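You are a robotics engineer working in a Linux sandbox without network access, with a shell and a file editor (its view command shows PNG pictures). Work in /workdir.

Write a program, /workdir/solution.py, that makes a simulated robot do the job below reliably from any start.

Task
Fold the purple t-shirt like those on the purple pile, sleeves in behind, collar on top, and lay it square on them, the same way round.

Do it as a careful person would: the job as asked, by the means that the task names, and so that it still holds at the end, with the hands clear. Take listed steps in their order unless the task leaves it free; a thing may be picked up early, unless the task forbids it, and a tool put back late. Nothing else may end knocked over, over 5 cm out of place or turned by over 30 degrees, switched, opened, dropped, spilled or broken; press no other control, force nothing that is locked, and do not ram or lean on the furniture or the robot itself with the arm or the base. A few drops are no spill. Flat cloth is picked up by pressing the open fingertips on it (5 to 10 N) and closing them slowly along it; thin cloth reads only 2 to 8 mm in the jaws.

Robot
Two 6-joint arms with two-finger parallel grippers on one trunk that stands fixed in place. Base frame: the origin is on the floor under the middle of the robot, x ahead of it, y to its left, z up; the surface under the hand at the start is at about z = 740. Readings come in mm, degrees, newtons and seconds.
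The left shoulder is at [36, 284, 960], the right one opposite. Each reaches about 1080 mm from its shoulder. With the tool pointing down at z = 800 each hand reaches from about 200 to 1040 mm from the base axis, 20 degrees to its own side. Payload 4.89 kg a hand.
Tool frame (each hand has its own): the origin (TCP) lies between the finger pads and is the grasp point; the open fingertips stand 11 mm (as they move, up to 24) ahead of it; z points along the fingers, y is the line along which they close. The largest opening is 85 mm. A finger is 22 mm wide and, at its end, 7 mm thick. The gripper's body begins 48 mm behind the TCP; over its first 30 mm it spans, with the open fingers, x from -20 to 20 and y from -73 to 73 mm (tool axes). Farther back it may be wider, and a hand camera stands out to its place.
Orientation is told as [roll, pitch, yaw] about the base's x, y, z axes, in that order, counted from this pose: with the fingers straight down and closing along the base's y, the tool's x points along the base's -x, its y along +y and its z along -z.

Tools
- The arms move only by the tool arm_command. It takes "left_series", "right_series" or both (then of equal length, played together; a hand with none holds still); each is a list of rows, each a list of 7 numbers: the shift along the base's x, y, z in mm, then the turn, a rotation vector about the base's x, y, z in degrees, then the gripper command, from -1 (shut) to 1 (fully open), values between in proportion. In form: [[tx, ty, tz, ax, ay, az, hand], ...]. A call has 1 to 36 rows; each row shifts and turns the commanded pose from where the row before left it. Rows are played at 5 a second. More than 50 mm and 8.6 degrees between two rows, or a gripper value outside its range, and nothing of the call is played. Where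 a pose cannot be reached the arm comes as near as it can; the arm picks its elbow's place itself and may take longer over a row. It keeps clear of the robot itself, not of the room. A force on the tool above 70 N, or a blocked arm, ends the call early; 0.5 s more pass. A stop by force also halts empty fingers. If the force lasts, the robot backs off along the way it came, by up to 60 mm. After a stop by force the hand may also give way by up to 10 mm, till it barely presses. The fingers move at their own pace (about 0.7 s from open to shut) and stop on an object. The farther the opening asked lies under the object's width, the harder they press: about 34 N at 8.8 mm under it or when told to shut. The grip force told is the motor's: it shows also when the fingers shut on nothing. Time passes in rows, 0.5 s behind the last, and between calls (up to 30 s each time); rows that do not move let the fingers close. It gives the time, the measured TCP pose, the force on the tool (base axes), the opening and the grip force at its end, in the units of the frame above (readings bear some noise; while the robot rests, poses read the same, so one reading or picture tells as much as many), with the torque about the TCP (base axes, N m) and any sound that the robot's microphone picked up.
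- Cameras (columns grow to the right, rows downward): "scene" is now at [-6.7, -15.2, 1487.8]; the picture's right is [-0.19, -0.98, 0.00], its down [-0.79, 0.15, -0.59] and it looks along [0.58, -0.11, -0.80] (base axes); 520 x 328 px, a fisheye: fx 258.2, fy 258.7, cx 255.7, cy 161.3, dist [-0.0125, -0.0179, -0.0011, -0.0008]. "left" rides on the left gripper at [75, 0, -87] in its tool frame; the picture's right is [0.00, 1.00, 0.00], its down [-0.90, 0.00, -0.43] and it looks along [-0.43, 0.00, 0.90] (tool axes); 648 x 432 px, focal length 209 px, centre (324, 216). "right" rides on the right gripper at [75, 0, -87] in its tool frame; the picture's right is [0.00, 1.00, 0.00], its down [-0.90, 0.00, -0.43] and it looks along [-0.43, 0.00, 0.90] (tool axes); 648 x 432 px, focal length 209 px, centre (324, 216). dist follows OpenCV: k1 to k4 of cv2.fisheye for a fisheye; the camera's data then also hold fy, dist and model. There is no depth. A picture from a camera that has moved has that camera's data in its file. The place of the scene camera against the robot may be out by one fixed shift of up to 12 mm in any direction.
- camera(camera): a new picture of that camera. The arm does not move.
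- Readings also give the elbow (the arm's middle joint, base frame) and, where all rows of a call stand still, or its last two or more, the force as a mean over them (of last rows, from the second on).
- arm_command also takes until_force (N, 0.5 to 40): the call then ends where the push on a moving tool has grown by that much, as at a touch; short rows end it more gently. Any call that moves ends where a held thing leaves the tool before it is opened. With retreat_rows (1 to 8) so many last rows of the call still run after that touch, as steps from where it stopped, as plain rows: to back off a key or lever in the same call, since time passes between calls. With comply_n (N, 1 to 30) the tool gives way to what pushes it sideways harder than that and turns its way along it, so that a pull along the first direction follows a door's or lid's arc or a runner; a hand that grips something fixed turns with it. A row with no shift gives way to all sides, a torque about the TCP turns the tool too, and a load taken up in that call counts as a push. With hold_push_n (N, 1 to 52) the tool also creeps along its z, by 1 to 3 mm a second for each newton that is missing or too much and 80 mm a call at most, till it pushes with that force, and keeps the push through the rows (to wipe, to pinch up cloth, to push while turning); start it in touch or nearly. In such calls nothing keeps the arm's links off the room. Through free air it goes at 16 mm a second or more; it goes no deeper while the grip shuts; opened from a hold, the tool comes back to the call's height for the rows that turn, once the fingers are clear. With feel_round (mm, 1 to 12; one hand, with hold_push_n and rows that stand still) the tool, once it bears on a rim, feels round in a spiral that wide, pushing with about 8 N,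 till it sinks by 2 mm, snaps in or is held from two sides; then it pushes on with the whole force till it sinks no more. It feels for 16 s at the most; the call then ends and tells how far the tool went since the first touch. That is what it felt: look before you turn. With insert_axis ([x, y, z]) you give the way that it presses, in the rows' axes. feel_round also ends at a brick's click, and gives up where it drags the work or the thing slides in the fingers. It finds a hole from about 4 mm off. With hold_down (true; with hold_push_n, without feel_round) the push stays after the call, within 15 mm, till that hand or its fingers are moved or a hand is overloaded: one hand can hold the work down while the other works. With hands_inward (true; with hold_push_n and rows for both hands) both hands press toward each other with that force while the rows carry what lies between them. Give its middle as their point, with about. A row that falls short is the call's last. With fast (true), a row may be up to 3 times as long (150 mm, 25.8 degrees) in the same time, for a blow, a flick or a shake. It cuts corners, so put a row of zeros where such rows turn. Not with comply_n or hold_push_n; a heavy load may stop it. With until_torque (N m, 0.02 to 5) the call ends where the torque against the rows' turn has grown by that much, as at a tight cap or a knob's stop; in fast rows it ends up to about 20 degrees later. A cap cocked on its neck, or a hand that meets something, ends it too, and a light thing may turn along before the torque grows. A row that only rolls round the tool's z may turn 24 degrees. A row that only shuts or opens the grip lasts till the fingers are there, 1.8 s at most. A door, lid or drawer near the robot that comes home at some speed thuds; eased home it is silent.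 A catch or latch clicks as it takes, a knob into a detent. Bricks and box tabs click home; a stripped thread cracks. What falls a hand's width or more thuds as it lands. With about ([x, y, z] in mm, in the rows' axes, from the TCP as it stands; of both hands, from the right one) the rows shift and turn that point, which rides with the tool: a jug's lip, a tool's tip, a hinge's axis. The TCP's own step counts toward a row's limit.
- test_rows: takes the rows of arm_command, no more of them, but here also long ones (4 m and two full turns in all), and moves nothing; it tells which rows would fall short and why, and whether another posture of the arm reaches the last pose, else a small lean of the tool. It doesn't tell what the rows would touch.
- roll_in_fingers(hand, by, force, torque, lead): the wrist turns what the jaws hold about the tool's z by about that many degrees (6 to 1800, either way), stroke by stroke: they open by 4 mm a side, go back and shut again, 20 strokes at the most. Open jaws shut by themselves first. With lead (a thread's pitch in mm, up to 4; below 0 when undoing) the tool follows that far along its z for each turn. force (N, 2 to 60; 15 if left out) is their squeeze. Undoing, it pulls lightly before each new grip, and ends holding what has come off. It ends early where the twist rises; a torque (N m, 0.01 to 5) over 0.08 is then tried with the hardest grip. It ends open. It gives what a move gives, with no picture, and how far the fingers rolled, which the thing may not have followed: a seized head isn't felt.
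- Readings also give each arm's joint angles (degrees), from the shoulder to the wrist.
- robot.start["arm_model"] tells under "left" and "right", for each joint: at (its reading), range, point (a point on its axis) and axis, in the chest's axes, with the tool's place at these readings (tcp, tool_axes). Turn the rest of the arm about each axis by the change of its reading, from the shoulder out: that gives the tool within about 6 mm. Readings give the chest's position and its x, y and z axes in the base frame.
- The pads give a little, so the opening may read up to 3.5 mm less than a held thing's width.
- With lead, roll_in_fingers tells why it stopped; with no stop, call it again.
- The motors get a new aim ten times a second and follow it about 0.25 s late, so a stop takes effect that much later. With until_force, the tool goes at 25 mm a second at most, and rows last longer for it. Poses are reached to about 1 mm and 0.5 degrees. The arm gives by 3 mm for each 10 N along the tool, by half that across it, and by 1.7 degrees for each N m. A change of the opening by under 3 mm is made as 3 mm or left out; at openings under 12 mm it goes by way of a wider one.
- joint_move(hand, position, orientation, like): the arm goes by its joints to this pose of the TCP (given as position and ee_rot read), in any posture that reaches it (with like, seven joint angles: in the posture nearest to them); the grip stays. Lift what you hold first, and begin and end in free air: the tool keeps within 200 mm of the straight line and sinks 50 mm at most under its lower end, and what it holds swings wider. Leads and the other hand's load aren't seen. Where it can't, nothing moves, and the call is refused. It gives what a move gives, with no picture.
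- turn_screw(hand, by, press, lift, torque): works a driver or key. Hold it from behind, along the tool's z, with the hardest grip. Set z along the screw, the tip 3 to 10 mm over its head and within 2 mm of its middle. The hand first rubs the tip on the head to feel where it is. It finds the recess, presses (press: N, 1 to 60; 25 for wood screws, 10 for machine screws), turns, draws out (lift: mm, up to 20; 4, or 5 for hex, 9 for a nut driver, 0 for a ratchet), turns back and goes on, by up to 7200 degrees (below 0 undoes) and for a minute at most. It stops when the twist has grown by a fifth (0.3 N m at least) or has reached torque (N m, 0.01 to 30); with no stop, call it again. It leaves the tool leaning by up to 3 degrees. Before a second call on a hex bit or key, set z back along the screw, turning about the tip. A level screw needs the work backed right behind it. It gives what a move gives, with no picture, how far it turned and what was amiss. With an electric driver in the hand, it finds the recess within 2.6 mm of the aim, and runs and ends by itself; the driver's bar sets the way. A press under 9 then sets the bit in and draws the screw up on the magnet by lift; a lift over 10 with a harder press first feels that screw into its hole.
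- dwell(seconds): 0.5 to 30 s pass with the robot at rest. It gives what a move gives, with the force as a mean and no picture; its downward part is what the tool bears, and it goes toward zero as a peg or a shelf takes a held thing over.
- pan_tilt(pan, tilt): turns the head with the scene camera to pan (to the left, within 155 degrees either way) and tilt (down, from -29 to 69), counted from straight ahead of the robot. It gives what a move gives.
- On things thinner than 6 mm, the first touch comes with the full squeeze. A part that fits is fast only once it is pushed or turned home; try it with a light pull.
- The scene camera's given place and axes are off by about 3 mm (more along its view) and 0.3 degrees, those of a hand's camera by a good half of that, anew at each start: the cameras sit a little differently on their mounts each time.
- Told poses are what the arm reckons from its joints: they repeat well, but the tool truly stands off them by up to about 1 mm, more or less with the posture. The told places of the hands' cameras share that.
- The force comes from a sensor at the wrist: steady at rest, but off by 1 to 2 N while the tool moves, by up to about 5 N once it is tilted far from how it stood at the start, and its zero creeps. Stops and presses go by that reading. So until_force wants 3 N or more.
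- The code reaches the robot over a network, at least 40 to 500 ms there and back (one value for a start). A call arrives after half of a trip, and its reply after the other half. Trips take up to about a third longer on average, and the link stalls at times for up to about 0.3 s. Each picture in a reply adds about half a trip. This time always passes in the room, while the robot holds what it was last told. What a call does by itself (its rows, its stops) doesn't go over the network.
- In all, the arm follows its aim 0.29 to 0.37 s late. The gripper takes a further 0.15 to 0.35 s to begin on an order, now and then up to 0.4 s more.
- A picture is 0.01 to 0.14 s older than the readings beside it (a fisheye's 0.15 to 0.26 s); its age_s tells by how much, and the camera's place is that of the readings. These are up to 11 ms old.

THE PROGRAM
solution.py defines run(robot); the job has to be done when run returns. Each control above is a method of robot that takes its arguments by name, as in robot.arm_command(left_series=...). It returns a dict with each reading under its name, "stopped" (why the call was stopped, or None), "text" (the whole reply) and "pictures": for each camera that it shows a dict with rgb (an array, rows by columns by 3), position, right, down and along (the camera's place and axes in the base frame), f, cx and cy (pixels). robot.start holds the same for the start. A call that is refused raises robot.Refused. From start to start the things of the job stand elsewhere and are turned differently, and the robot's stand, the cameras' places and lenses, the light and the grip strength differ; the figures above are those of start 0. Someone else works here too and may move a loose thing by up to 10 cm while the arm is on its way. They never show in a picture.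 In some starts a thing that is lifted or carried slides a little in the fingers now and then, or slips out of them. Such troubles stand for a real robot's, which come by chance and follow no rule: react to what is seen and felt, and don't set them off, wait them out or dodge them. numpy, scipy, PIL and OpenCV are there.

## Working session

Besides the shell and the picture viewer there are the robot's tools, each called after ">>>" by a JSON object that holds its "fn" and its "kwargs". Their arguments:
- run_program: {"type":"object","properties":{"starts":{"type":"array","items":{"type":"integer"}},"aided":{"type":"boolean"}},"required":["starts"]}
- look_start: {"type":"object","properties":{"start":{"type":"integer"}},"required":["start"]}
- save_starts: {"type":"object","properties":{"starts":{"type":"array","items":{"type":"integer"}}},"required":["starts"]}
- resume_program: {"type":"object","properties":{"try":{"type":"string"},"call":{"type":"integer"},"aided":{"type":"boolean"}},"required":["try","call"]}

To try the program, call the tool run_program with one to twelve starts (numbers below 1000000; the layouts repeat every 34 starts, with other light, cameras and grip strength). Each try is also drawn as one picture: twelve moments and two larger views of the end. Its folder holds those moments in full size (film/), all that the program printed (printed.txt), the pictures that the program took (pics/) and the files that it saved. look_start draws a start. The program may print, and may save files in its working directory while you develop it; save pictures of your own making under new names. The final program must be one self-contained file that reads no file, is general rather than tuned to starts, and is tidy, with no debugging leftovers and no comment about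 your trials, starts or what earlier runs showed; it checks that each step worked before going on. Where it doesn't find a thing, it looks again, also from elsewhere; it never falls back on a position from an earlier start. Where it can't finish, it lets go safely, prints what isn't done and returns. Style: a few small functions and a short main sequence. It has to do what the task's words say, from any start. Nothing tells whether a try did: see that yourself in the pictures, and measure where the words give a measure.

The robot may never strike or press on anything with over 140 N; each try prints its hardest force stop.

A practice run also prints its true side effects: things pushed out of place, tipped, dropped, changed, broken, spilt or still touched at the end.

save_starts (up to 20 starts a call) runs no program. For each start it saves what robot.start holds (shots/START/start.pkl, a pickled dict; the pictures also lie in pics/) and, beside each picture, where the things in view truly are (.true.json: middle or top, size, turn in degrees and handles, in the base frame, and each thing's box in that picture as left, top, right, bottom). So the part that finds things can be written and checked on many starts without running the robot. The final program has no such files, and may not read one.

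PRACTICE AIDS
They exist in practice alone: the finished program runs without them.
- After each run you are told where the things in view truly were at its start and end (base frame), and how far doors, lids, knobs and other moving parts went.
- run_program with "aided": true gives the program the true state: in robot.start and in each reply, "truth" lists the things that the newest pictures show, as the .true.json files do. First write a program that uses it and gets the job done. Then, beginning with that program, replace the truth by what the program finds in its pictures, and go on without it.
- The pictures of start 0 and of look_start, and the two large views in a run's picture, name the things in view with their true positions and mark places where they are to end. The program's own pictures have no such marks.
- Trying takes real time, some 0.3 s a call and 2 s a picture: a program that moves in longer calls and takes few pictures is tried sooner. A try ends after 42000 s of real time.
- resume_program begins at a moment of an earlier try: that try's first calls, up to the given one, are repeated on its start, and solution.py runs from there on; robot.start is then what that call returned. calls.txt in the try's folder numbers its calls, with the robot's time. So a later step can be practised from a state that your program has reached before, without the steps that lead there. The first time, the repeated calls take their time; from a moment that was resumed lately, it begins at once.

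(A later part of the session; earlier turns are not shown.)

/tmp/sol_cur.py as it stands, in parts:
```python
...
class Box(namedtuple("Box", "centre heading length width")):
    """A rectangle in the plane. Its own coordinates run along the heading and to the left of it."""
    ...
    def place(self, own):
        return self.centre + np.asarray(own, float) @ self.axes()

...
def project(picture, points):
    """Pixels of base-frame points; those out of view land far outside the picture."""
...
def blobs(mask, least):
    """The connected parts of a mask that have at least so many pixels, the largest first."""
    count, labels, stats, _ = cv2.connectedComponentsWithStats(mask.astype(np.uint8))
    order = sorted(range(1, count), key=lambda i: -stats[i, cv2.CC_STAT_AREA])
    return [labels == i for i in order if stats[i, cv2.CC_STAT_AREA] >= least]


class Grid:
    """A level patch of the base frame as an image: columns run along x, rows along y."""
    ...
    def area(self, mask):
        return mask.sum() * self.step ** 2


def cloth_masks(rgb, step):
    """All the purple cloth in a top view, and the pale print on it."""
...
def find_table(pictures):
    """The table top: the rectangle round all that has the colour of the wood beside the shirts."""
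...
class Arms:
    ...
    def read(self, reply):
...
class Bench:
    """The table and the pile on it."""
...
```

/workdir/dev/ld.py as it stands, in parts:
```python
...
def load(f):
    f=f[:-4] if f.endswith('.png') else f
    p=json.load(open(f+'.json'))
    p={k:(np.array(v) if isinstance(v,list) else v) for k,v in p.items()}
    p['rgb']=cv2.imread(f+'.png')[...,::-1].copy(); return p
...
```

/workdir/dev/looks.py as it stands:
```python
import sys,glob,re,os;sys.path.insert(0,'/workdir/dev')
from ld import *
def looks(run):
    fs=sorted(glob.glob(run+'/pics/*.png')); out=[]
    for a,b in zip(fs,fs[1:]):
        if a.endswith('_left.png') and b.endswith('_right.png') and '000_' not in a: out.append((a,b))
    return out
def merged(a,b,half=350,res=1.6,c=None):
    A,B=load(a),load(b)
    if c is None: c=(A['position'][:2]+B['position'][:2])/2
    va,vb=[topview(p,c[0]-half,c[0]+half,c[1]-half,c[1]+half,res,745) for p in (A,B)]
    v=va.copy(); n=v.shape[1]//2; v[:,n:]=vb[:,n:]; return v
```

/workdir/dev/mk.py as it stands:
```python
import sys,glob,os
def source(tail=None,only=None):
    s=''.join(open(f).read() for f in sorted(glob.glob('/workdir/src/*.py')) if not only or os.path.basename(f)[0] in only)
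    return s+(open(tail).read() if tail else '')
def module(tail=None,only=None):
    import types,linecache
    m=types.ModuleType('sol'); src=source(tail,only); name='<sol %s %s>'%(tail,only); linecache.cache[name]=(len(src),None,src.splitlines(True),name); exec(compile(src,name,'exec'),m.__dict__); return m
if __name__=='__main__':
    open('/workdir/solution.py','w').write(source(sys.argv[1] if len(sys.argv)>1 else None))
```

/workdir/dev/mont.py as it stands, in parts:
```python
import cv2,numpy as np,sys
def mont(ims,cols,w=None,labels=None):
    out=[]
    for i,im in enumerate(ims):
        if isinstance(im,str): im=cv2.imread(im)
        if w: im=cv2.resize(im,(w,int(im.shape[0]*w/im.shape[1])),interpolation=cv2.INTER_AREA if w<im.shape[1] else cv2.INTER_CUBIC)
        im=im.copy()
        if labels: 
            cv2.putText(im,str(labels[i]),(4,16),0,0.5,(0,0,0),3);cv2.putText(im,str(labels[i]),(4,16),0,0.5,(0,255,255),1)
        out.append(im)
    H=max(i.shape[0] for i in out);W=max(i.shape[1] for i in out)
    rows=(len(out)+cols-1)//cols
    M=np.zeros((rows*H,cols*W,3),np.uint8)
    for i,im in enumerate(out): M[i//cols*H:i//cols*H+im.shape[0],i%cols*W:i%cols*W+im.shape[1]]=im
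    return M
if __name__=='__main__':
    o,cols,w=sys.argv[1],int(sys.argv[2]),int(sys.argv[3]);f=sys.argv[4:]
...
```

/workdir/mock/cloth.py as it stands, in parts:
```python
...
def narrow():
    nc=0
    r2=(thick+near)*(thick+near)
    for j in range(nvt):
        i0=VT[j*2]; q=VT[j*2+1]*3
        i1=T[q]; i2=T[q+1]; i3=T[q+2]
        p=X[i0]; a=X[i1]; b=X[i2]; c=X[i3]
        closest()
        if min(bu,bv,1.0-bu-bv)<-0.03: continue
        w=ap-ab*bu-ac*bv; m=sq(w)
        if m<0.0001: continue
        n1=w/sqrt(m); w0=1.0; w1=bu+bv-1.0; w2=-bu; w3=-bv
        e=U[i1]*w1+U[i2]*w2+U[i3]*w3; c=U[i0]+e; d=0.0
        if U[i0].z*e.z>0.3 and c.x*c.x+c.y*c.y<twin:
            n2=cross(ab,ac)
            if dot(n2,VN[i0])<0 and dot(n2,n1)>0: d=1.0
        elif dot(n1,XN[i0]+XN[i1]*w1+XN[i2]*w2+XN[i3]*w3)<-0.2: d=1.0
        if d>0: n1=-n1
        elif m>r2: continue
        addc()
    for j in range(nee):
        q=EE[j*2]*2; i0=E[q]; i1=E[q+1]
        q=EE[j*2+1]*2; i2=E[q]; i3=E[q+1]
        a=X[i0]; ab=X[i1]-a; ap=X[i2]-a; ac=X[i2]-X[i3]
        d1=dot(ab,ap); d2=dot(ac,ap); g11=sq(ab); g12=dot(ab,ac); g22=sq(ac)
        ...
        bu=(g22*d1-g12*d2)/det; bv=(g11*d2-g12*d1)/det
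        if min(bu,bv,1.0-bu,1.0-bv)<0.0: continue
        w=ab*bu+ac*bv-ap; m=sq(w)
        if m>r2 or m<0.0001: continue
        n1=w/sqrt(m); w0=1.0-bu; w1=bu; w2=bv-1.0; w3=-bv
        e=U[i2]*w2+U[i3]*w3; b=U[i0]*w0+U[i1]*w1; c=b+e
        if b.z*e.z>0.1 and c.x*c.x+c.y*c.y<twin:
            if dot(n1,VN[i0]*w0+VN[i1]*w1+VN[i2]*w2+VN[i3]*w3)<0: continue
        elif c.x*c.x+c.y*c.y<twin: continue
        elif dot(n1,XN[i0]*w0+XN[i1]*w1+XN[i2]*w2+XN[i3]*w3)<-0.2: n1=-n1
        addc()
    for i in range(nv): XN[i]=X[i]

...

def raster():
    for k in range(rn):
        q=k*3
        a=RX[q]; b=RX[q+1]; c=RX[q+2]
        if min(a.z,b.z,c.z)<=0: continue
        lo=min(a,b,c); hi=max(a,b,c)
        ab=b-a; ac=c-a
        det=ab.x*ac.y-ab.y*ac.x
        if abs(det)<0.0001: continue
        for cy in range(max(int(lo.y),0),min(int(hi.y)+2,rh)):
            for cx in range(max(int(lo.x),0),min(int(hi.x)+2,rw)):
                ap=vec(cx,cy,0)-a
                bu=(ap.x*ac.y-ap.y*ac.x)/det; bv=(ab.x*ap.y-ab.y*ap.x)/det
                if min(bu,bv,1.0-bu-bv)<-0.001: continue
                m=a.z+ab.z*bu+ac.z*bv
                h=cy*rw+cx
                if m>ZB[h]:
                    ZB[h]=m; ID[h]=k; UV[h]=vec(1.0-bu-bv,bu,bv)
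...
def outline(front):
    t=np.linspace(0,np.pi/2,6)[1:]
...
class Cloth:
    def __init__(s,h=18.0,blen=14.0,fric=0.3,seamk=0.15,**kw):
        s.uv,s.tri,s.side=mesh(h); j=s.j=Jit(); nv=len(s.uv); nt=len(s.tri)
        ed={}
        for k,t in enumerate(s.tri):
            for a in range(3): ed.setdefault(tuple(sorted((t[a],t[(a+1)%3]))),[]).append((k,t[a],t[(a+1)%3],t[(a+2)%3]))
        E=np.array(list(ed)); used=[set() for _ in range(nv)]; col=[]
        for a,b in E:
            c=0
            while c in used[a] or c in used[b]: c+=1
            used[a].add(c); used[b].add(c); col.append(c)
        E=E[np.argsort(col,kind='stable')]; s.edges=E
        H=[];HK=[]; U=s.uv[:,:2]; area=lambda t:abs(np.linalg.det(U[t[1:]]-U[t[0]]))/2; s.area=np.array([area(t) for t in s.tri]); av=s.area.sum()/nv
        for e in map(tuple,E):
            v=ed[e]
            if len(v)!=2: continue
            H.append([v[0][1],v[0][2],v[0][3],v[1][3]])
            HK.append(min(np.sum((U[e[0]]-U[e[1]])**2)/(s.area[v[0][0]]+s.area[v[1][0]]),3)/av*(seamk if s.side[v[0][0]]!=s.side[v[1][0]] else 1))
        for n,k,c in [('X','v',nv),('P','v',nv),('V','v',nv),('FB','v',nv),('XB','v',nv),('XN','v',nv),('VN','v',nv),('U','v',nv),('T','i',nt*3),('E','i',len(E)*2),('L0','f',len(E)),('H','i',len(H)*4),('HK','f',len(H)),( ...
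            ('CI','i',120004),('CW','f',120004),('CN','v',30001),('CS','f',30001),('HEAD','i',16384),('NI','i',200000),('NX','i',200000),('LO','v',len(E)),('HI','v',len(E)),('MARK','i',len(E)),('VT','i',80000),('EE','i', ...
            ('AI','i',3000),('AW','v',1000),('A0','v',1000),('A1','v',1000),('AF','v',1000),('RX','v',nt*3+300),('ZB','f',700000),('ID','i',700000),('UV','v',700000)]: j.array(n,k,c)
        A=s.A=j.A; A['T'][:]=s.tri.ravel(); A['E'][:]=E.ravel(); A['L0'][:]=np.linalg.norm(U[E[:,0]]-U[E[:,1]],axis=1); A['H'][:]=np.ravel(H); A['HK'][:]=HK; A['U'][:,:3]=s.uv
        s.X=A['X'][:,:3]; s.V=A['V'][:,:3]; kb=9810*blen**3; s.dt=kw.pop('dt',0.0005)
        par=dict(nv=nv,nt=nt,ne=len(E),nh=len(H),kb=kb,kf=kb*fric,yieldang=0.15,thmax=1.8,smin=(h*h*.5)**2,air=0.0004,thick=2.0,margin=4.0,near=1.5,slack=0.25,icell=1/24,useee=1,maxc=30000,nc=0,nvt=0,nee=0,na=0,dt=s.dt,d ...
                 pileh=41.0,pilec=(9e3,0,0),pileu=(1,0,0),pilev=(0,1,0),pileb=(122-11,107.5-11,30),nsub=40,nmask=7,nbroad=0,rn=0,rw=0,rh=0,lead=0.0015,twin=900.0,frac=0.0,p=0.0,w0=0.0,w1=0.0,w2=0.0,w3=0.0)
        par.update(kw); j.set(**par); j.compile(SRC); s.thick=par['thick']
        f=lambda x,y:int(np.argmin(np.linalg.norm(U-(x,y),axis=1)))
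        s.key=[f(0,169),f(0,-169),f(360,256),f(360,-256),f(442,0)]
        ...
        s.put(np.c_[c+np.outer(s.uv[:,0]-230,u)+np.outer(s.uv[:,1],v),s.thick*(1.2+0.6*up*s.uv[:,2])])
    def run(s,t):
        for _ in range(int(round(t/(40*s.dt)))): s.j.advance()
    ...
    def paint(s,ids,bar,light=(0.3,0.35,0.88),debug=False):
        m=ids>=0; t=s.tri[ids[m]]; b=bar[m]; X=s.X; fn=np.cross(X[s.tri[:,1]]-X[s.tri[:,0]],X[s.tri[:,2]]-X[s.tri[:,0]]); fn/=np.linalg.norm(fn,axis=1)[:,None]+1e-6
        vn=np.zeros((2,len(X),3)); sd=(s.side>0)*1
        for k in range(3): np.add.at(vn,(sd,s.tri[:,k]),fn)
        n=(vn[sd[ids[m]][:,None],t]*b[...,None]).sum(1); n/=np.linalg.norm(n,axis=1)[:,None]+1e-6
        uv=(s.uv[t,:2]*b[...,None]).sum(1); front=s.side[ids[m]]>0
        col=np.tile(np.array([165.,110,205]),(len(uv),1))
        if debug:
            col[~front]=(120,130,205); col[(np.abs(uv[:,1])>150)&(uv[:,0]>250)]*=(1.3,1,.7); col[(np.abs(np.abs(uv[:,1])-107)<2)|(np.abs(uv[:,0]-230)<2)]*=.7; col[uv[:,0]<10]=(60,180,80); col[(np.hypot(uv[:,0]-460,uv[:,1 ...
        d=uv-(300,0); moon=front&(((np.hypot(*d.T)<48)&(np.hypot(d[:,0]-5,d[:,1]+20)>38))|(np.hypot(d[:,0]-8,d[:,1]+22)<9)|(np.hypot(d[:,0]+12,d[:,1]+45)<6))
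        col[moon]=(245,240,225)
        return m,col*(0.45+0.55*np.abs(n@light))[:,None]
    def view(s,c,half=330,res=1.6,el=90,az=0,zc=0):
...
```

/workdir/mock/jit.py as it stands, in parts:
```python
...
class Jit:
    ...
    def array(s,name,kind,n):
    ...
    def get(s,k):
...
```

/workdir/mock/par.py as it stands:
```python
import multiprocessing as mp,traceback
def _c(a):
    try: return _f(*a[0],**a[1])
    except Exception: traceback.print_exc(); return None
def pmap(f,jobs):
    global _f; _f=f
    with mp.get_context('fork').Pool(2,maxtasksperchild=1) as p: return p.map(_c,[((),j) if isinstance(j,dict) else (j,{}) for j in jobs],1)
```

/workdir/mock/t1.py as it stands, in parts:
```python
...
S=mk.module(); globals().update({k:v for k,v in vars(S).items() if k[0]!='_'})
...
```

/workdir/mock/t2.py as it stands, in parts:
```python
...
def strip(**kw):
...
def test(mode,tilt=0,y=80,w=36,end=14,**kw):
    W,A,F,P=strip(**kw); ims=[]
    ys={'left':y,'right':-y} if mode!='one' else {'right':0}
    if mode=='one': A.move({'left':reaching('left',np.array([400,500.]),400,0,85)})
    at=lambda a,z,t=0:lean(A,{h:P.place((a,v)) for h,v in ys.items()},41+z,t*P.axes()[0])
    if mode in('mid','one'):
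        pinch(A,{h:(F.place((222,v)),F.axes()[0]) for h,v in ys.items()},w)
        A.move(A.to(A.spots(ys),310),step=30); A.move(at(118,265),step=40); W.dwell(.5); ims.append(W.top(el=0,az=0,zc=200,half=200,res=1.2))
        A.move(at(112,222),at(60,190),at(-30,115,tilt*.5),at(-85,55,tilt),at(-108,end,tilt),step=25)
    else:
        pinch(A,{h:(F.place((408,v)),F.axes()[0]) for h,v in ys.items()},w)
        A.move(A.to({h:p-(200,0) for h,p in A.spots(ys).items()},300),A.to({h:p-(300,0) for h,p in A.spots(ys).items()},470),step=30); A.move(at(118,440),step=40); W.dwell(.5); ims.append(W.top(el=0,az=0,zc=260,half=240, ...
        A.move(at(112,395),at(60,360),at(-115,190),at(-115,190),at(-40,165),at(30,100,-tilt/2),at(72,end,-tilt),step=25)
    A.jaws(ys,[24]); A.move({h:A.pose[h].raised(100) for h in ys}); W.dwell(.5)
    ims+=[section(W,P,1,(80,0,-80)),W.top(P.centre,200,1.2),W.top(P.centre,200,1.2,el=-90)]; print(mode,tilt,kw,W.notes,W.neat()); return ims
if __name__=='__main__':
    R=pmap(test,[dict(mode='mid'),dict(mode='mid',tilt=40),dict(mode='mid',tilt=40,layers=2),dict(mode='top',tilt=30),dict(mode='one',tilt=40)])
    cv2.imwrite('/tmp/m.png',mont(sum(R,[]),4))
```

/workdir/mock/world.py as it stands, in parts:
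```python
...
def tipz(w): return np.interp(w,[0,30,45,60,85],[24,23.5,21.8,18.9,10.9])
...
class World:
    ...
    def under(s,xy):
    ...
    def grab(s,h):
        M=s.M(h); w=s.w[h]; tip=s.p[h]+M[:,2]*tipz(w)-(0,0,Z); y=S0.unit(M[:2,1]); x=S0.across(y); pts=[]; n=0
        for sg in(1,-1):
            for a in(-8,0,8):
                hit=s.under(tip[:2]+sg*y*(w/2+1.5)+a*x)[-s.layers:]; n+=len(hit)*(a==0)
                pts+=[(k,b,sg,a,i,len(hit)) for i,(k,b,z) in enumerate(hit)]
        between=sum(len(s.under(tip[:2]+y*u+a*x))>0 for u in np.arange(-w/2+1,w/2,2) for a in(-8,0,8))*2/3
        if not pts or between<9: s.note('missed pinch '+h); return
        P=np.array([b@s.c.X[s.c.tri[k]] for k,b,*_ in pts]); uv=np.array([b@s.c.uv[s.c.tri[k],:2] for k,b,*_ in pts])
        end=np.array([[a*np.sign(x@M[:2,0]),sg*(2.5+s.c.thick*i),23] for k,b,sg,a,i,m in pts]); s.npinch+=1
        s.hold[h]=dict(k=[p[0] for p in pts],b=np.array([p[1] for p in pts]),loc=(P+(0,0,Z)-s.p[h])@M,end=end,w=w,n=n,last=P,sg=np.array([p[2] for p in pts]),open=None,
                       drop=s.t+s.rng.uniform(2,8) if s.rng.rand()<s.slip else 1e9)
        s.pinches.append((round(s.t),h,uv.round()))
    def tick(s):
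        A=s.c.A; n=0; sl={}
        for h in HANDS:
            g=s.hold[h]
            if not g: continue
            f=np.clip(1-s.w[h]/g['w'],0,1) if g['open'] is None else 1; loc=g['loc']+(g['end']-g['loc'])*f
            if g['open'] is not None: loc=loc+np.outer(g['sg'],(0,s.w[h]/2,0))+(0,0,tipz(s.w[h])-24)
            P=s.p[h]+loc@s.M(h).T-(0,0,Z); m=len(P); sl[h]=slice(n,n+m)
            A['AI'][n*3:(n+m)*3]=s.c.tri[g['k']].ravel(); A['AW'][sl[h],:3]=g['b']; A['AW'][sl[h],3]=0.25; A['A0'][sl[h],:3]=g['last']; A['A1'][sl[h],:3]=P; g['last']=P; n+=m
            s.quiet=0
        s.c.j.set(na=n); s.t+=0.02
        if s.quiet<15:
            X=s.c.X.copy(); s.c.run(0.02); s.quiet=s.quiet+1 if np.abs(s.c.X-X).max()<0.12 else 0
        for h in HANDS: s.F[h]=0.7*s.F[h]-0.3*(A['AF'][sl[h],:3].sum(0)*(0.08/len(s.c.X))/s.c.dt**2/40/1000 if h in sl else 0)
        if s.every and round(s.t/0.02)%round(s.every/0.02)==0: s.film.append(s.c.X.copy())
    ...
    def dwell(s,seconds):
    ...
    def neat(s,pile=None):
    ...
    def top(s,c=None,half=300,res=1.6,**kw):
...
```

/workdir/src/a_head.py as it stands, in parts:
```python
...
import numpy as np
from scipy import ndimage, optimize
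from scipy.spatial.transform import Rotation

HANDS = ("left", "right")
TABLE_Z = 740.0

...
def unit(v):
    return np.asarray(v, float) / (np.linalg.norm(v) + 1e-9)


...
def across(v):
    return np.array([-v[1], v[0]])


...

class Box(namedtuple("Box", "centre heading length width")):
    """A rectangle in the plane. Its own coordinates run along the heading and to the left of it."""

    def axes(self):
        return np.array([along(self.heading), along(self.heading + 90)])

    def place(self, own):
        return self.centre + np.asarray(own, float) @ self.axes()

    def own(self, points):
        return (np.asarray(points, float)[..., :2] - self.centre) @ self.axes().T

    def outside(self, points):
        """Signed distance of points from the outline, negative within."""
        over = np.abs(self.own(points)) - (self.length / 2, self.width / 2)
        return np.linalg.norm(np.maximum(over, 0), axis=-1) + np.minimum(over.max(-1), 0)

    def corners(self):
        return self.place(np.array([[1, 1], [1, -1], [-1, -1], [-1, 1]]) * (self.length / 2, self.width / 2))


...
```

View /tmp/m.png

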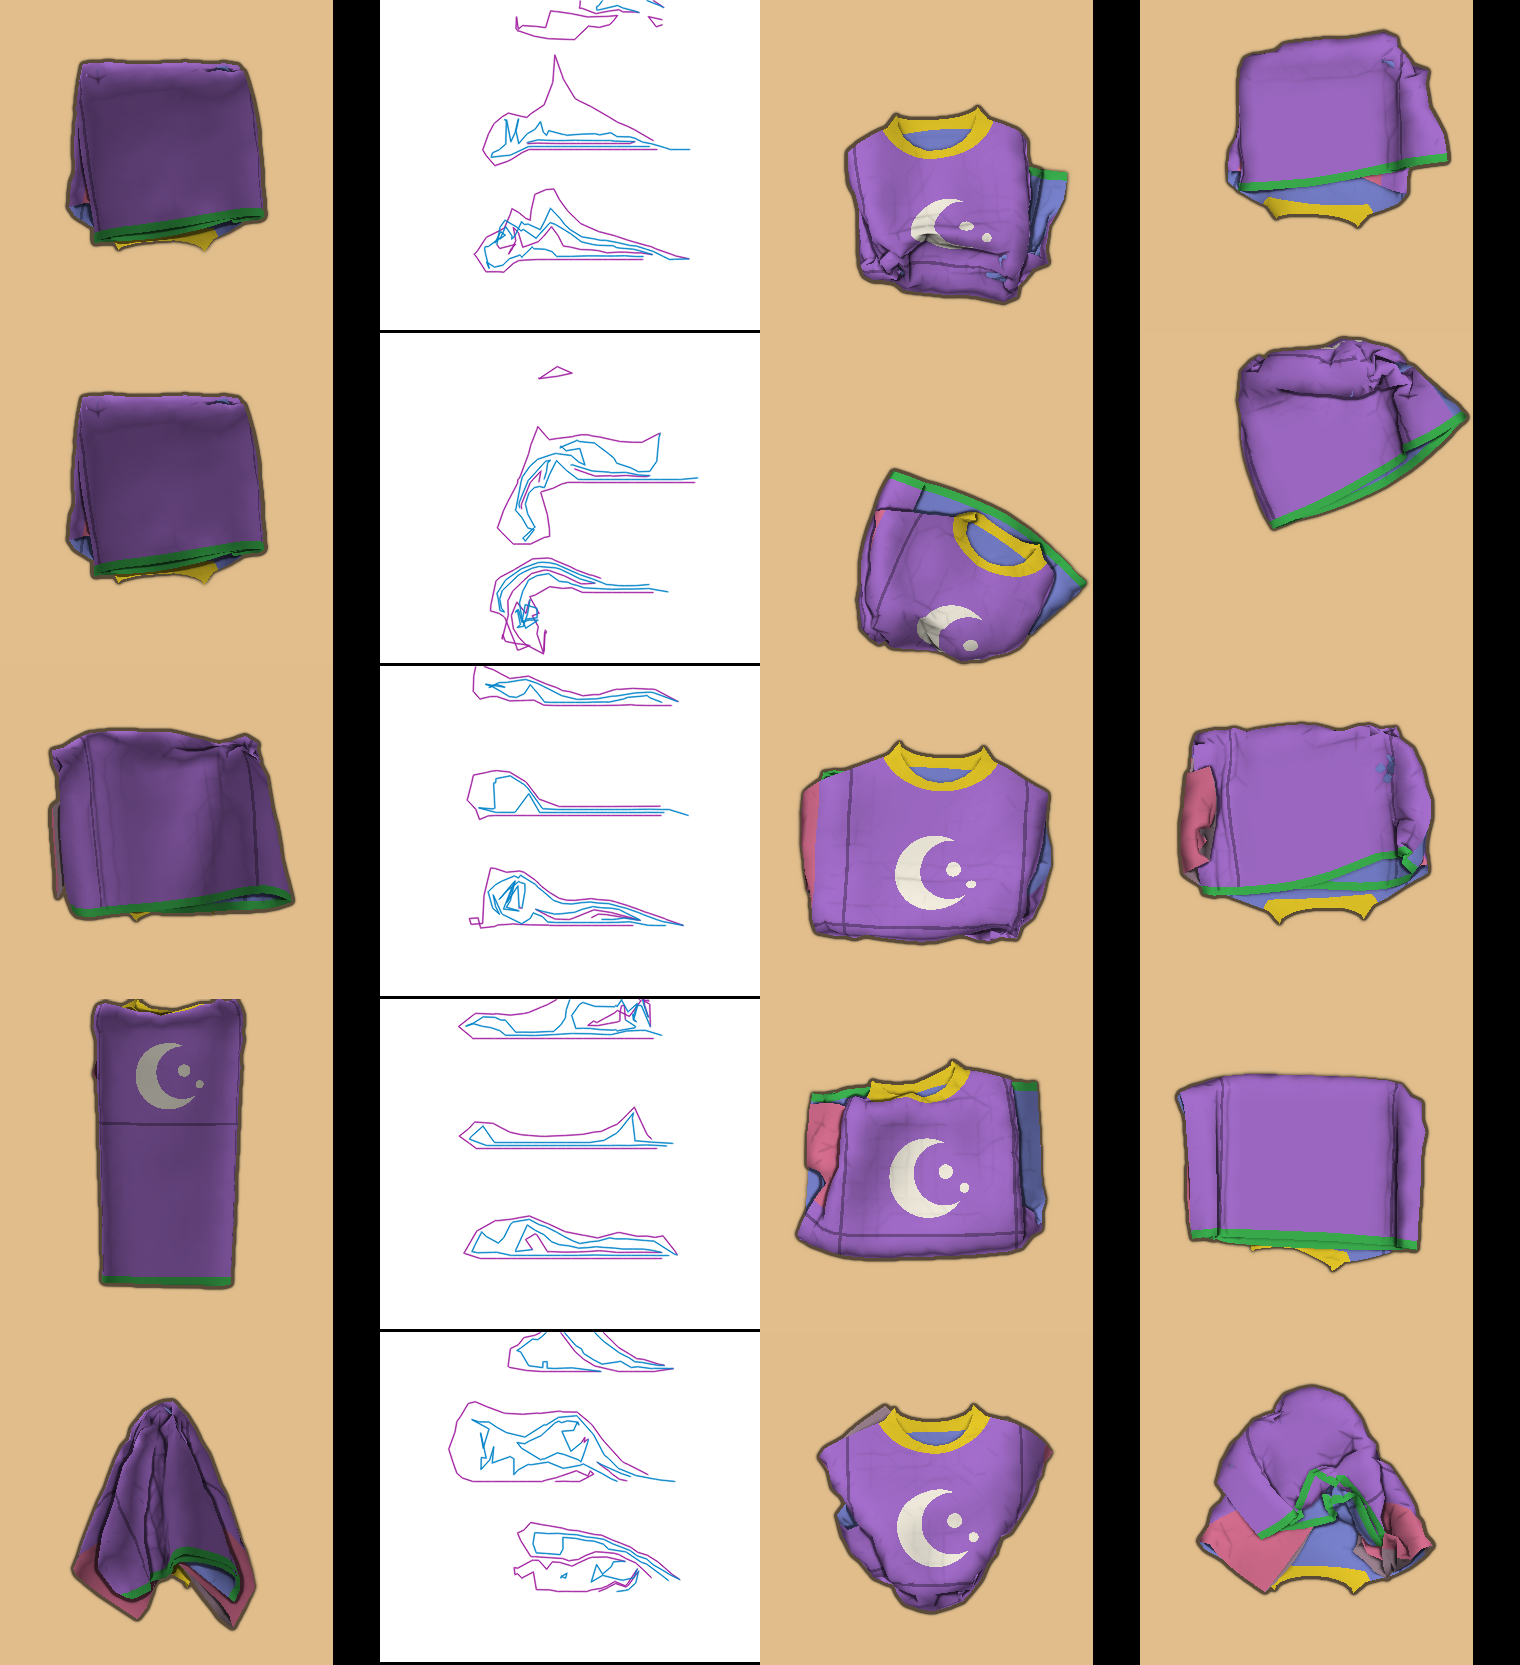

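```bash
cd /workdir/mock && python3 - <<'E'
s=open('cloth.py').read()
s=s.replace("""        if min(bu,bv,1.0-bu-bv)<-0.03: continue
        w=ap-ab*bu-ac*bv; m=sq(w)
""","""        m=min(bu,bv,1.0-bu-bv)
        if m<-0.15: continue
        if m<-0.01:
            if bv==m:
                bu=min(max(d1/g11,0.0),1.0); bv=0.0
            elif bu==m:
                bv=min(max(d2/g22,0.0),1.0); bu=0.0
            else:
                bv=min(max(dot(p-b,c-b)/sq(c-b),0.0),1.0); bu=1.0-bv
            if sq(ap-ab*bu-ac*bv)>thick*thick: continue
        w=ap-ab*bu-ac*bv; m=sq(w)
""")
s=s.replace("""        elif dot(n1,XN[i0]+XN[i1]*w1""","""        elif c.x*c.x+c.y*c.y<twin: continue
        elif dot(n1,XN[i0]+XN[i1]*w1""")
s=s.replace("""def raster():""","""def crossings():
    ncross=0; nfar=0
    for k in range(ne):
        i0=E[k*2]; i1=E[k*2+1]
        p=X[i0]; e=X[i1]-p; lo=min(p,X[i1]); hi=max(p,X[i1])
        for j in range(nt):
            q=j*3
            i2=T[q]; i3=T[q+1]; k2=T[q+2]
            a=X[i2]; b=X[i3]; c=X[k2]
            if gt(min(a,b,c),hi)|gt(lo,max(a,b,c)): continue
            if i0==i2 or i0==i3 or i0==k2 or i1==i2 or i1==i3 or i1==k2: continue
            ab=b-a; ac=c-a; n1=cross(e,ac); det=dot(ab,n1)
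            if abs(det)<0.001: continue
            ap=p-a; bu=dot(ap,n1)/det; n2=cross(ap,ab); bv=dot(e,n2)/det; m=dot(ac,n2)/det
            if min(bu,bv,1.0-bu-bv,m,1.0-m)>0:
                ncross+=1; c=U[i0]-U[i2]
                if c.x*c.x+c.y*c.y>3000.0: nfar+=1

def raster():""")
s=s.replace("    def run(s,t):","    def cross(s): s.j.crossings(); return s.j.get('ncross'),s.j.get('nfar')\n    def run(s,t):").replace("thick=2.0,margin=4.0,near=1.5","thick=2.0,margin=4.0,near=2.0")
open('cloth.py','w').write(s)
s=open('world.py').read()
s=s.replace("for sg in(1,-1):\n            for a in(-8,0,8):\n                hit=s.under(tip[:2]+sg*y*(w/2+1.5)+a*x)[-s.layers:]; n+=len(hit)*(a==0)","for sg in(1,0,-1):\n            for a in(-8,8):\n                hit=s.under(tip[:2]+sg*y*(w/2+1.5)+a*x)[-s.layers:]; n+=len(hit)*abs(sg)/2")
s=s.replace("sg*(2.5+s.c.thick*i),23]","sg*(4+s.c.thick*i),23 if sg else 23-np.sqrt(w*w/4-16)+s.c.thick*(m-1-i)]")
s=s.replace("loc=g['loc']+(g['end']-g['loc'])*f","loc=g['loc']+(g['end']-g['loc'])*(f,f,np.sqrt(f*(2-f)))")
s=s.replace("if g['open'] is not None: loc=loc+np.outer(g['sg'],(0,s.w[h]/2,0))+(0,0,tipz(s.w[h])-24)","if g['open'] is not None: loc=loc+np.outer(g['sg'],(0,s.w[h]/2,0))+(0,0,tipz(s.w[h])-24)")
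s=s.replace("A['AW'][sl[h],3]=0.25;","A['AW'][sl[h],3]=np.where(g['sg']==0,0.1*(g['open'] is None),0.1);")
open('world.py','w').write(s)
s=open('t2.py').read()
s=s.replace("W,A,F,P=strip(**kw); ims=[]","W,A,F,P=strip(**kw); ims=[]; cr=[W.c.cross()]").replace("; W.dwell(.5); ims.append(W.top(el=0,az=0,zc=200","; W.dwell(.5); cr.append(W.c.cross()); ims.append(W.top(el=0,az=0,zc=200").replace("print(mode,tilt,kw,W.notes,W.neat())","print(mode,tilt,kw,cr,W.c.cross(),W.neat())")
s=s.replace("R=pmap(test,[dict(mode='mid'),dict(mode='mid',tilt=40),dict(mode='mid',tilt=40,layers=2),dict(mode='top',tilt=30),dict(mode='one',tilt=40)])","R=pmap(test,[dict(mode='mid',end=25),dict(mode='mid',tilt=40,end=20),dict(mode='mid',tilt=40,end=20,h=14,blen=11,fric=1.0),dict(mode='mid',tilt=40,end=20,fric=1.5)])")
open('t2.py','w').write(s)
E
time python3 t2.py
```

```text
mid 40 {} [(7, 0), (227, 65)] (324, 125) {'L': 236, 'W': 246, 'edge': 36, 'out': 14, 'fill': 83, 'zmax': 56, 'zsd': 15, 'neckx': 58, 'necky': 8, 'chest': 91}
mid 0 {} [(7, 0), (227, 65)] (200, 54) {'L': 250, 'W': 258, 'edge': 36, 'out': 16, 'fill': 81, 'zmax': 53, 'zsd': 17, 'neckx': 56, 'necky': -4, 'chest': 87}
mid 40 {'fric': 1.5} [(0, 0), (107, 31)] (167, 38) {'L': 246, 'W': 254, 'edge': 26, 'out': 16, 'fill': 81, 'zmax': 59, 'zsd': 14, 'neckx': 63, 'necky': -13, 'chest': 92}Traceback (most recent call last):
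  File "/workdir/mock/par.py", line 3, in _c
    try: return _f(*a[0],**a[1])
                ~~^^^^^^^^^^^^^^
  File "/workdir/mock/t2.py", line 14, in test
    W,A,F,P=strip(**kw); ims=[]; cr=[W.c.cross()]
            ~~~~~^^^^^^
  File "/workdir/mock/t2.py", line 10, in strip
    W,A,F=bare((600,100),90,**kw); cfold(W,A,F); o=F.own(W.c.X); o[:,1]-=(o[:,1].min()+o[:,1].max())/2
          ~~~~^^^^^^^^^^^^^^^^^^^
TypeError: bare() got multiple values for argument 'h'
Traceback (most recent call last):
  File "/workdir/mock/t2.py", line 30, in <module>
    cv2.imwrite('/tmp/m.png',mont(sum(R,[]),4))
                                  ~~~^^^^^^
TypeError: can only concatenate list (not "NoneType") to list

real	0m36.654s
user	0m57.099s
sys	0m0.564s
```

View /tmp/m.png

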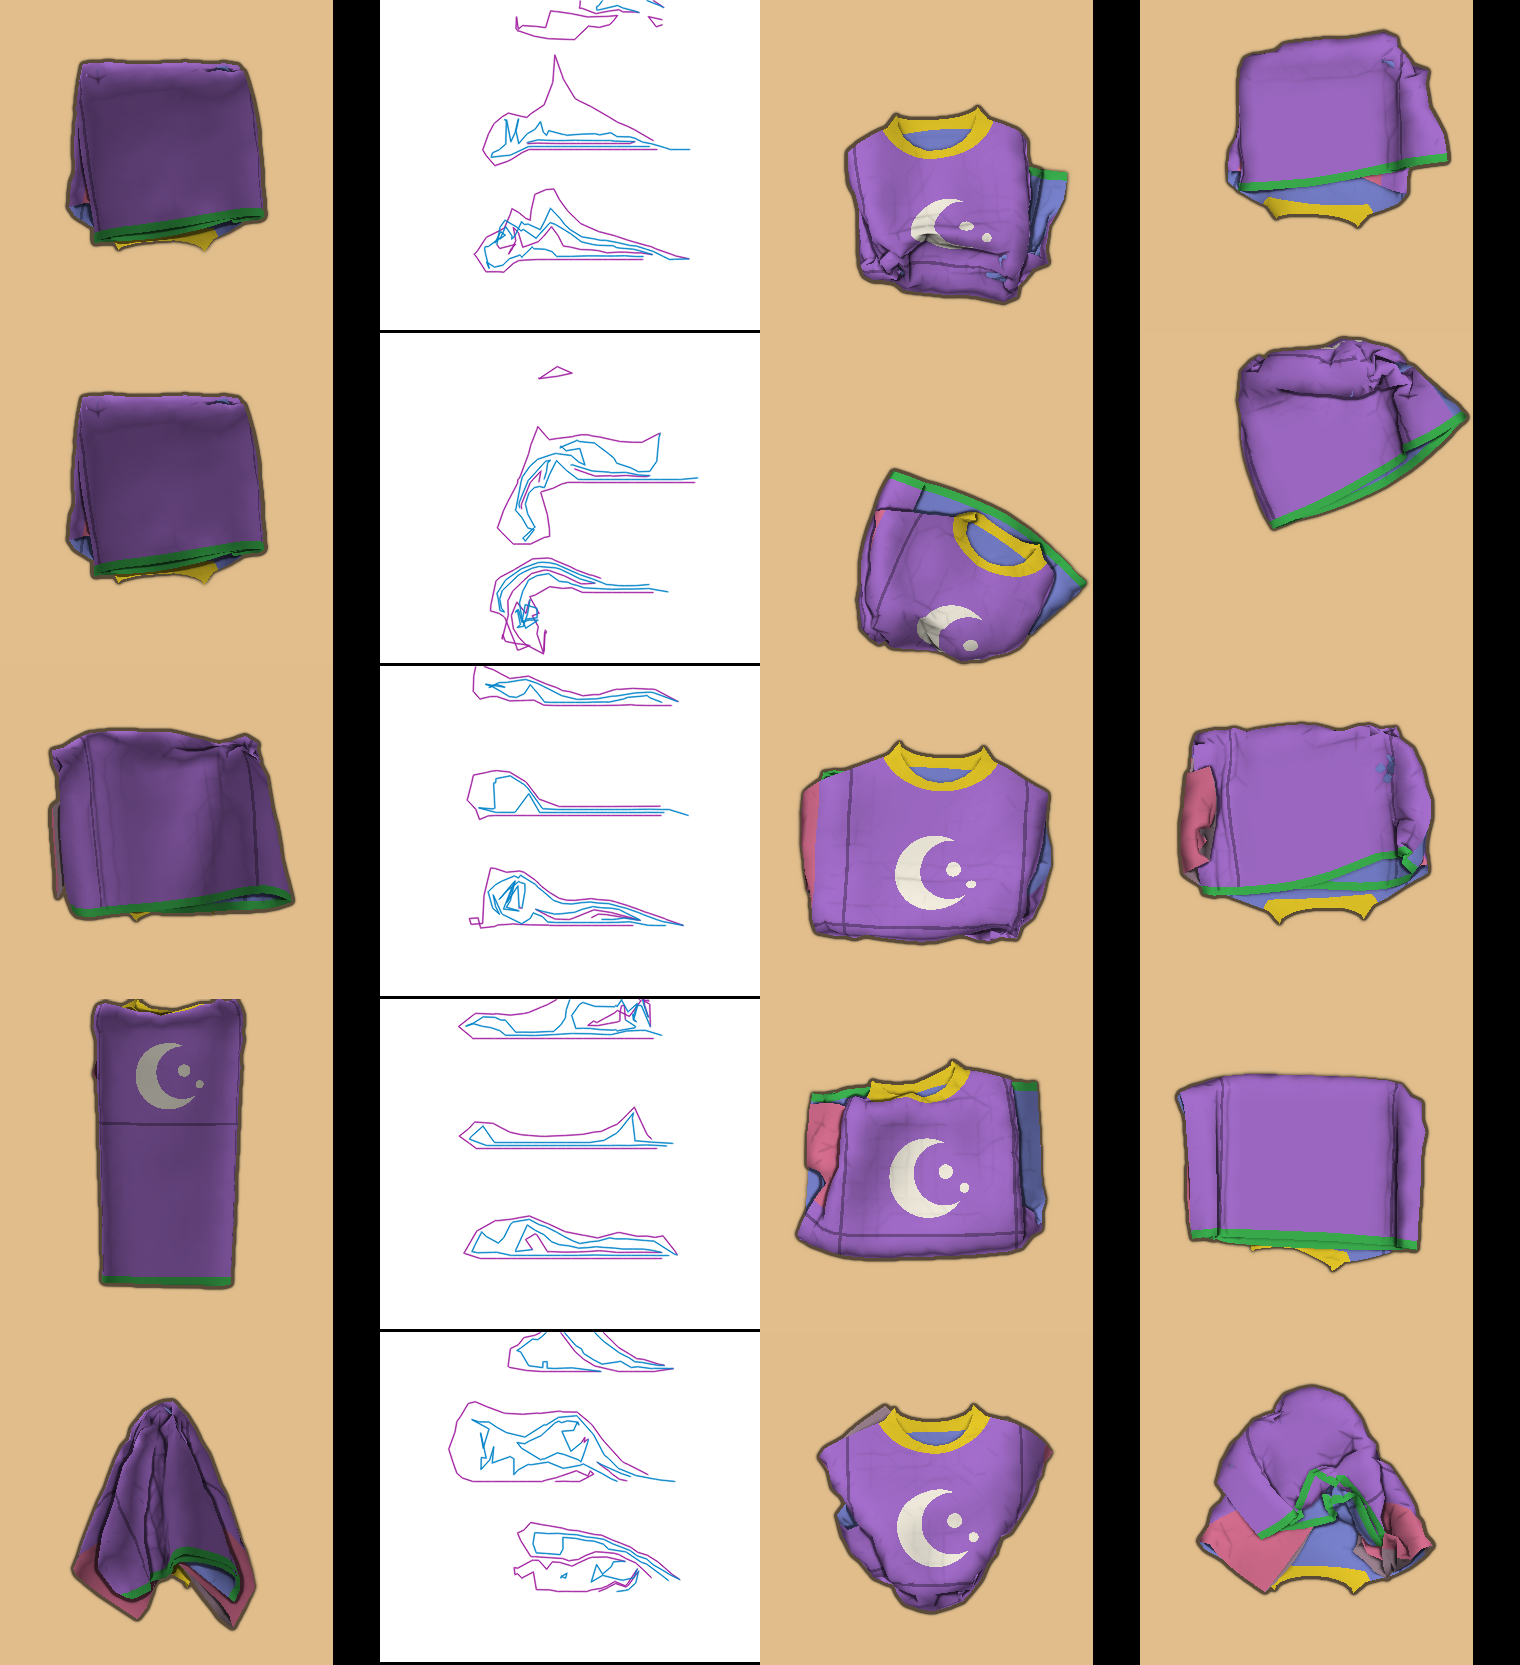

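```bash
cd /workdir
rm /tmp/m.png; cat > /tmp/v4.py <<'E'
import sys;sys.path.insert(0,'/workdir/dev')
from looks import *
import mk; S=mk.module()
ims=[]
for f,y0,top in (('runs/007_start31/pics/042_scene',97,1266),('runs/007_start31/pics/061_scene',-28,1266)):
    p=load(f); Zs,Y=np.meshgrid(np.arange(top+40,top-500,-1.2),np.arange(y0+250,y0-250,-1.2),indexing='ij')
    v=cv2.remap(p['rgb'],S.project(p,np.stack([Y*0+600,Y,Zs],-1).astype('f4')),None,cv2.INTER_CUBIC)[...,::-1].copy()
    for t in range(0,500,50): y=int((40+t)/1.2); cv2.line(v,(0,y),(v.shape[1],y),(255,255,255),1); cv2.putText(v,str(t),(2,y-2),0,.4,(0,255,255))
    for t in range(-200,250,50): x=int((250-t)/1.2); cv2.line(v,(x,0),(x,v.shape[0]),(255,255,255),1)
    ims.append(v)
p=load('runs/007_start31/pics/005_right'); F=S.Box(np.array([655,-340.]),-5,0,0)
U,V=np.meshgrid(np.arange(180,-180,-0.8),np.arange(170,-170,-0.8),indexing='ij'); P=F.place(np.stack([U,V],-1)); P=np.concatenate([P,np.full(U.shape+(1,),781)],-1).astype('f4')
v=cv2.remap(p['rgb'],S.project(p,P),None,cv2.INTER_CUBIC)[...,::-1].copy(); cv2.rectangle(v,(int((170-107.5)/.8),int(58/.8)),(int(277.5/.8),int(302/.8)),(0,255,0)); ims.append(v)
cv2.imwrite('/tmp/m.png',mont(ims,3))
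E
python3 /tmp/v4.py
```

```text
(no output)
```

View /tmp/m.png

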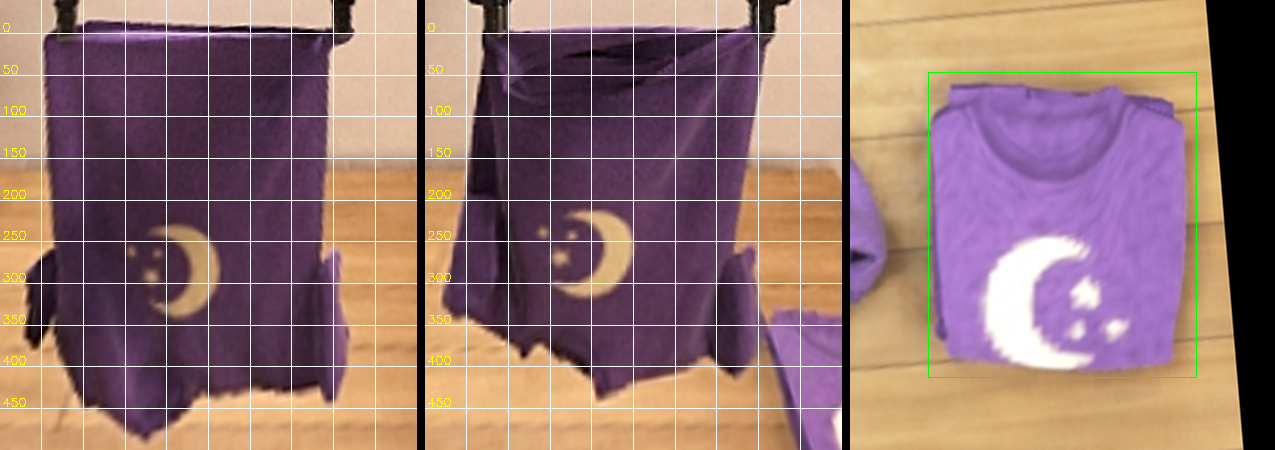

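```bash
cd /workdir; python3 - <<'E'
s=open('mock/cloth.py').read()
s=s.replace("d=uv-(300,0); moon=front&(((np.hypot(*d.T)<48)&(np.hypot(d[:,0]-5,d[:,1]+20)>38))|(np.hypot(d[:,0]-8,d[:,1]+22)<9)|(np.hypot(d[:,0]+12,d[:,1]+45)<6))","d=uv-(286,10); moon=front&(((np.hypot(*d.T)<54)&(np.hypot(d[:,0],d[:,1]+24)>45))|(np.hypot(d[:,0]-6,d[:,1]+28)<10)|(np.hypot(d[:,0]+22,d[:,1]+52)<6))")
open('mock/cloth.py','w').write(s)
s=open('src/a_head.py').read()
s=s.replace("from scipy import ndimage, optimize\n","from scipy import ndimage\nfrom scipy.spatial import cKDTree\n")
s=s.replace("return np.array([-v[1], v[0]])","return np.asarray(v)[..., ::-1] * (-1, 1)")
s=s.replace("return np.asarray(v, float) / (np.linalg.norm(v) + 1e-9)","return np.asarray(v, float) / (np.linalg.norm(v, axis=-1, keepdims=True) + 1e-9)")
s=s.replace('class Box(namedtuple("Box", "centre heading length width")):','class Box(namedtuple("Box", "centre heading length width", defaults=(0, 0))):')
open('src/a_head.py','w').write(s)
E
cat > src/c_shirt.py <<'E'


# ---------------------------------------------------------------- the shirt's shape

# The flat shirt, from the middle of its hem: along towards the collar, and to the side.
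HEM_CORNER, ARMPIT, CUFF, SLEEVE_TIP = (0, 169), (275, 169), (256, 210), (360, 256)
SHOULDER, NECK_SIDE, COLLAR_TIP, NAPE = (415, 135), (444, 62), (460, 50), (442, 0)
HALF_PATTERN = np.array([(0, 0), HEM_CORNER, ARMPIT, CUFF, SLEEVE_TIP, SHOULDER, NECK_SIDE, COLLAR_TIP, NAPE], float)
PRINT_MIDDLE = (286, 15)
SPACING = 6.0


def resample(polygon):
    """Evenly spaced points round a polygon, anticlockwise, and the outward normals there."""
    if cv2.contourArea(np.float32(polygon), True) < 0:
        polygon = polygon[::-1]
    closed = np.vstack([polygon, polygon[:1]])
    walked = np.append(0, np.cumsum(np.linalg.norm(np.diff(closed, axis=0), axis=1)))
    points = np.stack([np.interp(np.arange(0, walked[-1], SPACING), walked, c) for c in closed.T], -1)
    return points, across(unit(np.roll(points, 2, 0) - np.roll(points, -2, 0)))


PATTERN, PATTERN_NORMALS = resample(np.vstack([HALF_PATTERN, HALF_PATTERN[-2:0:-1] * (1, -1)]))


class Sight:
    """The loose shirt as seen from above."""

    def __init__(self, grid, mask, pale):
        self.points, self.printed = grid.points[mask], grid.points[pale & mask]
        self.area, self.print_area = grid.area(mask), grid.area(pale & mask)
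        self.centre = self.points.mean(0)
        self.outline, self.normals = resample(ndimage.gaussian_filter1d(grid.outline(mask), 1.5, axis=0, mode="wrap"))
        self.tree = cKDTree(np.hstack([self.outline, 18 * self.normals]))

    def matches(self, frame):
        """For each point of the pattern laid at the frame: how well the outline follows it, and which point does."""
        gap, nearest = self.tree.query(np.hstack([frame.place(PATTERN), 18 * PATTERN_NORMALS @ frame.axes()]))
        return np.exp(-(gap / 11) ** 2), nearest

    def settle(self, frame):
        """Nudges the pattern on to the stretches of outline that it nearly follows."""
        for softness in (0.25, 0.25, 0.5, 0.5, 1, 1):
            quality, nearest = self.matches(frame)
            placed, normals = frame.place(PATTERN), self.normals[nearest]
            levers = np.column_stack([normals, (across(placed - frame.centre) * normals).sum(1) / 300])
            weighted = levers.T * quality ** softness
            errors = ((self.outline[nearest] - placed) * normals).sum(1)
            change = np.linalg.solve(weighted @ levers + 0.5 * np.eye(3), weighted @ errors)
            frame = Box(frame.centre + change[:2], frame.heading + np.degrees(change[2] / 300))
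        return frame

    def support(self, frame):
        """The length of outline that the pattern explains, less a share for all that speaks against it."""
        quality, _ = self.matches(frame)
        polygon = np.float32(PATTERN[::2])
        stray = np.mean([cv2.pointPolygonTest(polygon, p, True) < -12 for p in frame.own(self.points[::97]).tolist()])
        support = SPACING * quality.sum() - stray * self.area / 50
        if self.print_area > 1500:
            support += 150 * (np.linalg.norm(frame.own(self.printed).mean(0) - PRINT_MIDDLE) < 45)
        return support

    def fit(self):
        """Where the flat pattern lies, judged by as much of its outline as shows."""
        guesses = []
        for heading in range(0, 360, 5):
            axes = Box(0, heading).axes()
            seen, known = np.nonzero(self.normals @ (PATTERN_NORMALS @ axes).T > 0.96)
            offsets = self.outline[seen] - PATTERN[known] @ axes - self.centre
            votes, *edges = np.histogram2d(*offsets.T, bins=100, range=[(-600, 600)] * 2)
            votes = cv2.GaussianBlur(votes, (0, 0), 0.7)
            row, column = np.unravel_index(votes.argmax(), votes.shape)
            guesses.append((votes.max(), Box(self.centre + (edges[0][row] + 6, edges[1][column] + 6), heading)))
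        guesses.sort(key=lambda guess: -guess[0])
        return max((self.settle(frame) for _, frame in guesses[:24]), key=self.support)

    def follows(self, frame, start, end):
        """The share of the pattern's edge within a rectangle of its own coordinates that shows in the outline."""
        within = ((PATTERN >= np.minimum(start, end)) & (PATTERN <= np.maximum(start, end))).all(1)
        return np.mean(self.matches(frame)[0][within] > 0.25)


def sight_of(pictures, bench, centre):
    """Joins hand-camera pictures into one view of the loose shirt; None if it is in none of them."""
    grid = Grid(centre, 560, 2.5)
    level = np.dstack([grid.points, np.full(grid.points.shape[:2], TABLE_Z + 4, np.float32)])
    nearest = np.full(level.shape[:2], np.inf)
    cloth, pale = np.zeros((2,) + nearest.shape, bool)
    for picture in pictures:
        column, row = np.moveaxis(project(picture, level), -1, 0)
        clear = (np.abs(column - picture["cx"]) < picture["cx"] - 2) & (row > 1) & (row < picture["cy"] + 22)
        eye = np.asarray(picture["position"])
        over_pile = eye[:2] + (grid.points - eye[:2]) * (1 - PILE_HEIGHT / (eye[2] - TABLE_Z))
        clear &= np.minimum(bench.pile.outside(over_pile), bench.pile.outside(grid.points)) > 14
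        distance = np.where(clear, np.linalg.norm(grid.points - eye[:2], axis=-1), np.inf)
        better = distance < nearest
        for merged, mask in zip((cloth, pale), cloth_masks(grid.view(picture, TABLE_Z + 4), grid.step)):
            merged[better] = mask[better]
        nearest = np.minimum(nearest, distance)
    parts = blobs(cloth & (bench.table.outside(grid.points) < 25), 8000 / grid.step ** 2)
    return Sight(grid, ndimage.binary_fill_holes(parts[0]), pale) if parts else None
E
sed -i 's/^TABLE_Z = 740.0/TABLE_Z = 740.0\nPILE_HEIGHT = 41.0/' src/a_head.py
cat > dev/fits.py <<'E'
import sys,re,time;sys.path[:0]=['/workdir/dev','/workdir/mock']
from looks import *
import mk,pickle; S=mk.module()
def bench(n):
    st=pickle.load(open('/workdir/shots/%d/start.pkl'%(n%34),'rb')); T=json.load(open('/workdir/shots/%d/pics/000_scene.true.json'%(n%34)))['things']
    p=max([t for t in T if t['name'].startswith('folded')],key=lambda t:t['centre'][2]); return S.Bench(S.find_table(st['pictures'].values()),S.Box(np.array(p['centre'][:2]),p['yaw']+90,244,215))
def draw(v,c,half,res,sg,F,pts=()):
    px=lambda p:tuple(int(x) for x in((c[1]+half-p[1])/res,(c[0]+half-p[0])/res))
    for p in sg.outline: cv2.circle(v,px(p),0,(0,0,0),-1)
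    if F is not None:
        q,_=sg.matches(F)
        for p,k in zip(F.place(S.PATTERN),q): cv2.circle(v,px(p),1,(0,200,0) if k>.25 else (0,0,255),-1)
    for p in pts: cv2.circle(v,px(p),5,(255,255,0),2)
    return v
if __name__=='__main__':
    ims=[];lab=[]
    for s in (0,4,7,11,17,18,21,22,24,26,30,31):
        B=bench(s)
        for a,b in looks('runs/007_start%d'%s)[1:4]:
            P=[load(a),load(b)]; c=(P[0]['position'][:2]+P[1]['position'][:2])/2; sg=S.sight_of(P,B,c); t=time.time(); F=sg.fit(); t=time.time()-t
            if len(ims) and abs(sg.area-last)<300: continue
            last=sg.area; c=sg.centre; v=merged(a,b,350,2.7,c)[...,::-1].copy(); ims.append(draw(v,c,350,2.7,sg,F)); lab.append('%d %s s%.0f a%.0f p%.0f'%(s,a[-12:-9],sg.support(F),sg.area/1000,sg.print_area))
    print(t); cv2.imwrite('/tmp/m.png',mont(ims,7,None,lab))
E
rm -f /tmp/m.png; python3 dev/fits.py
```

```text
0.1392960548400879
```

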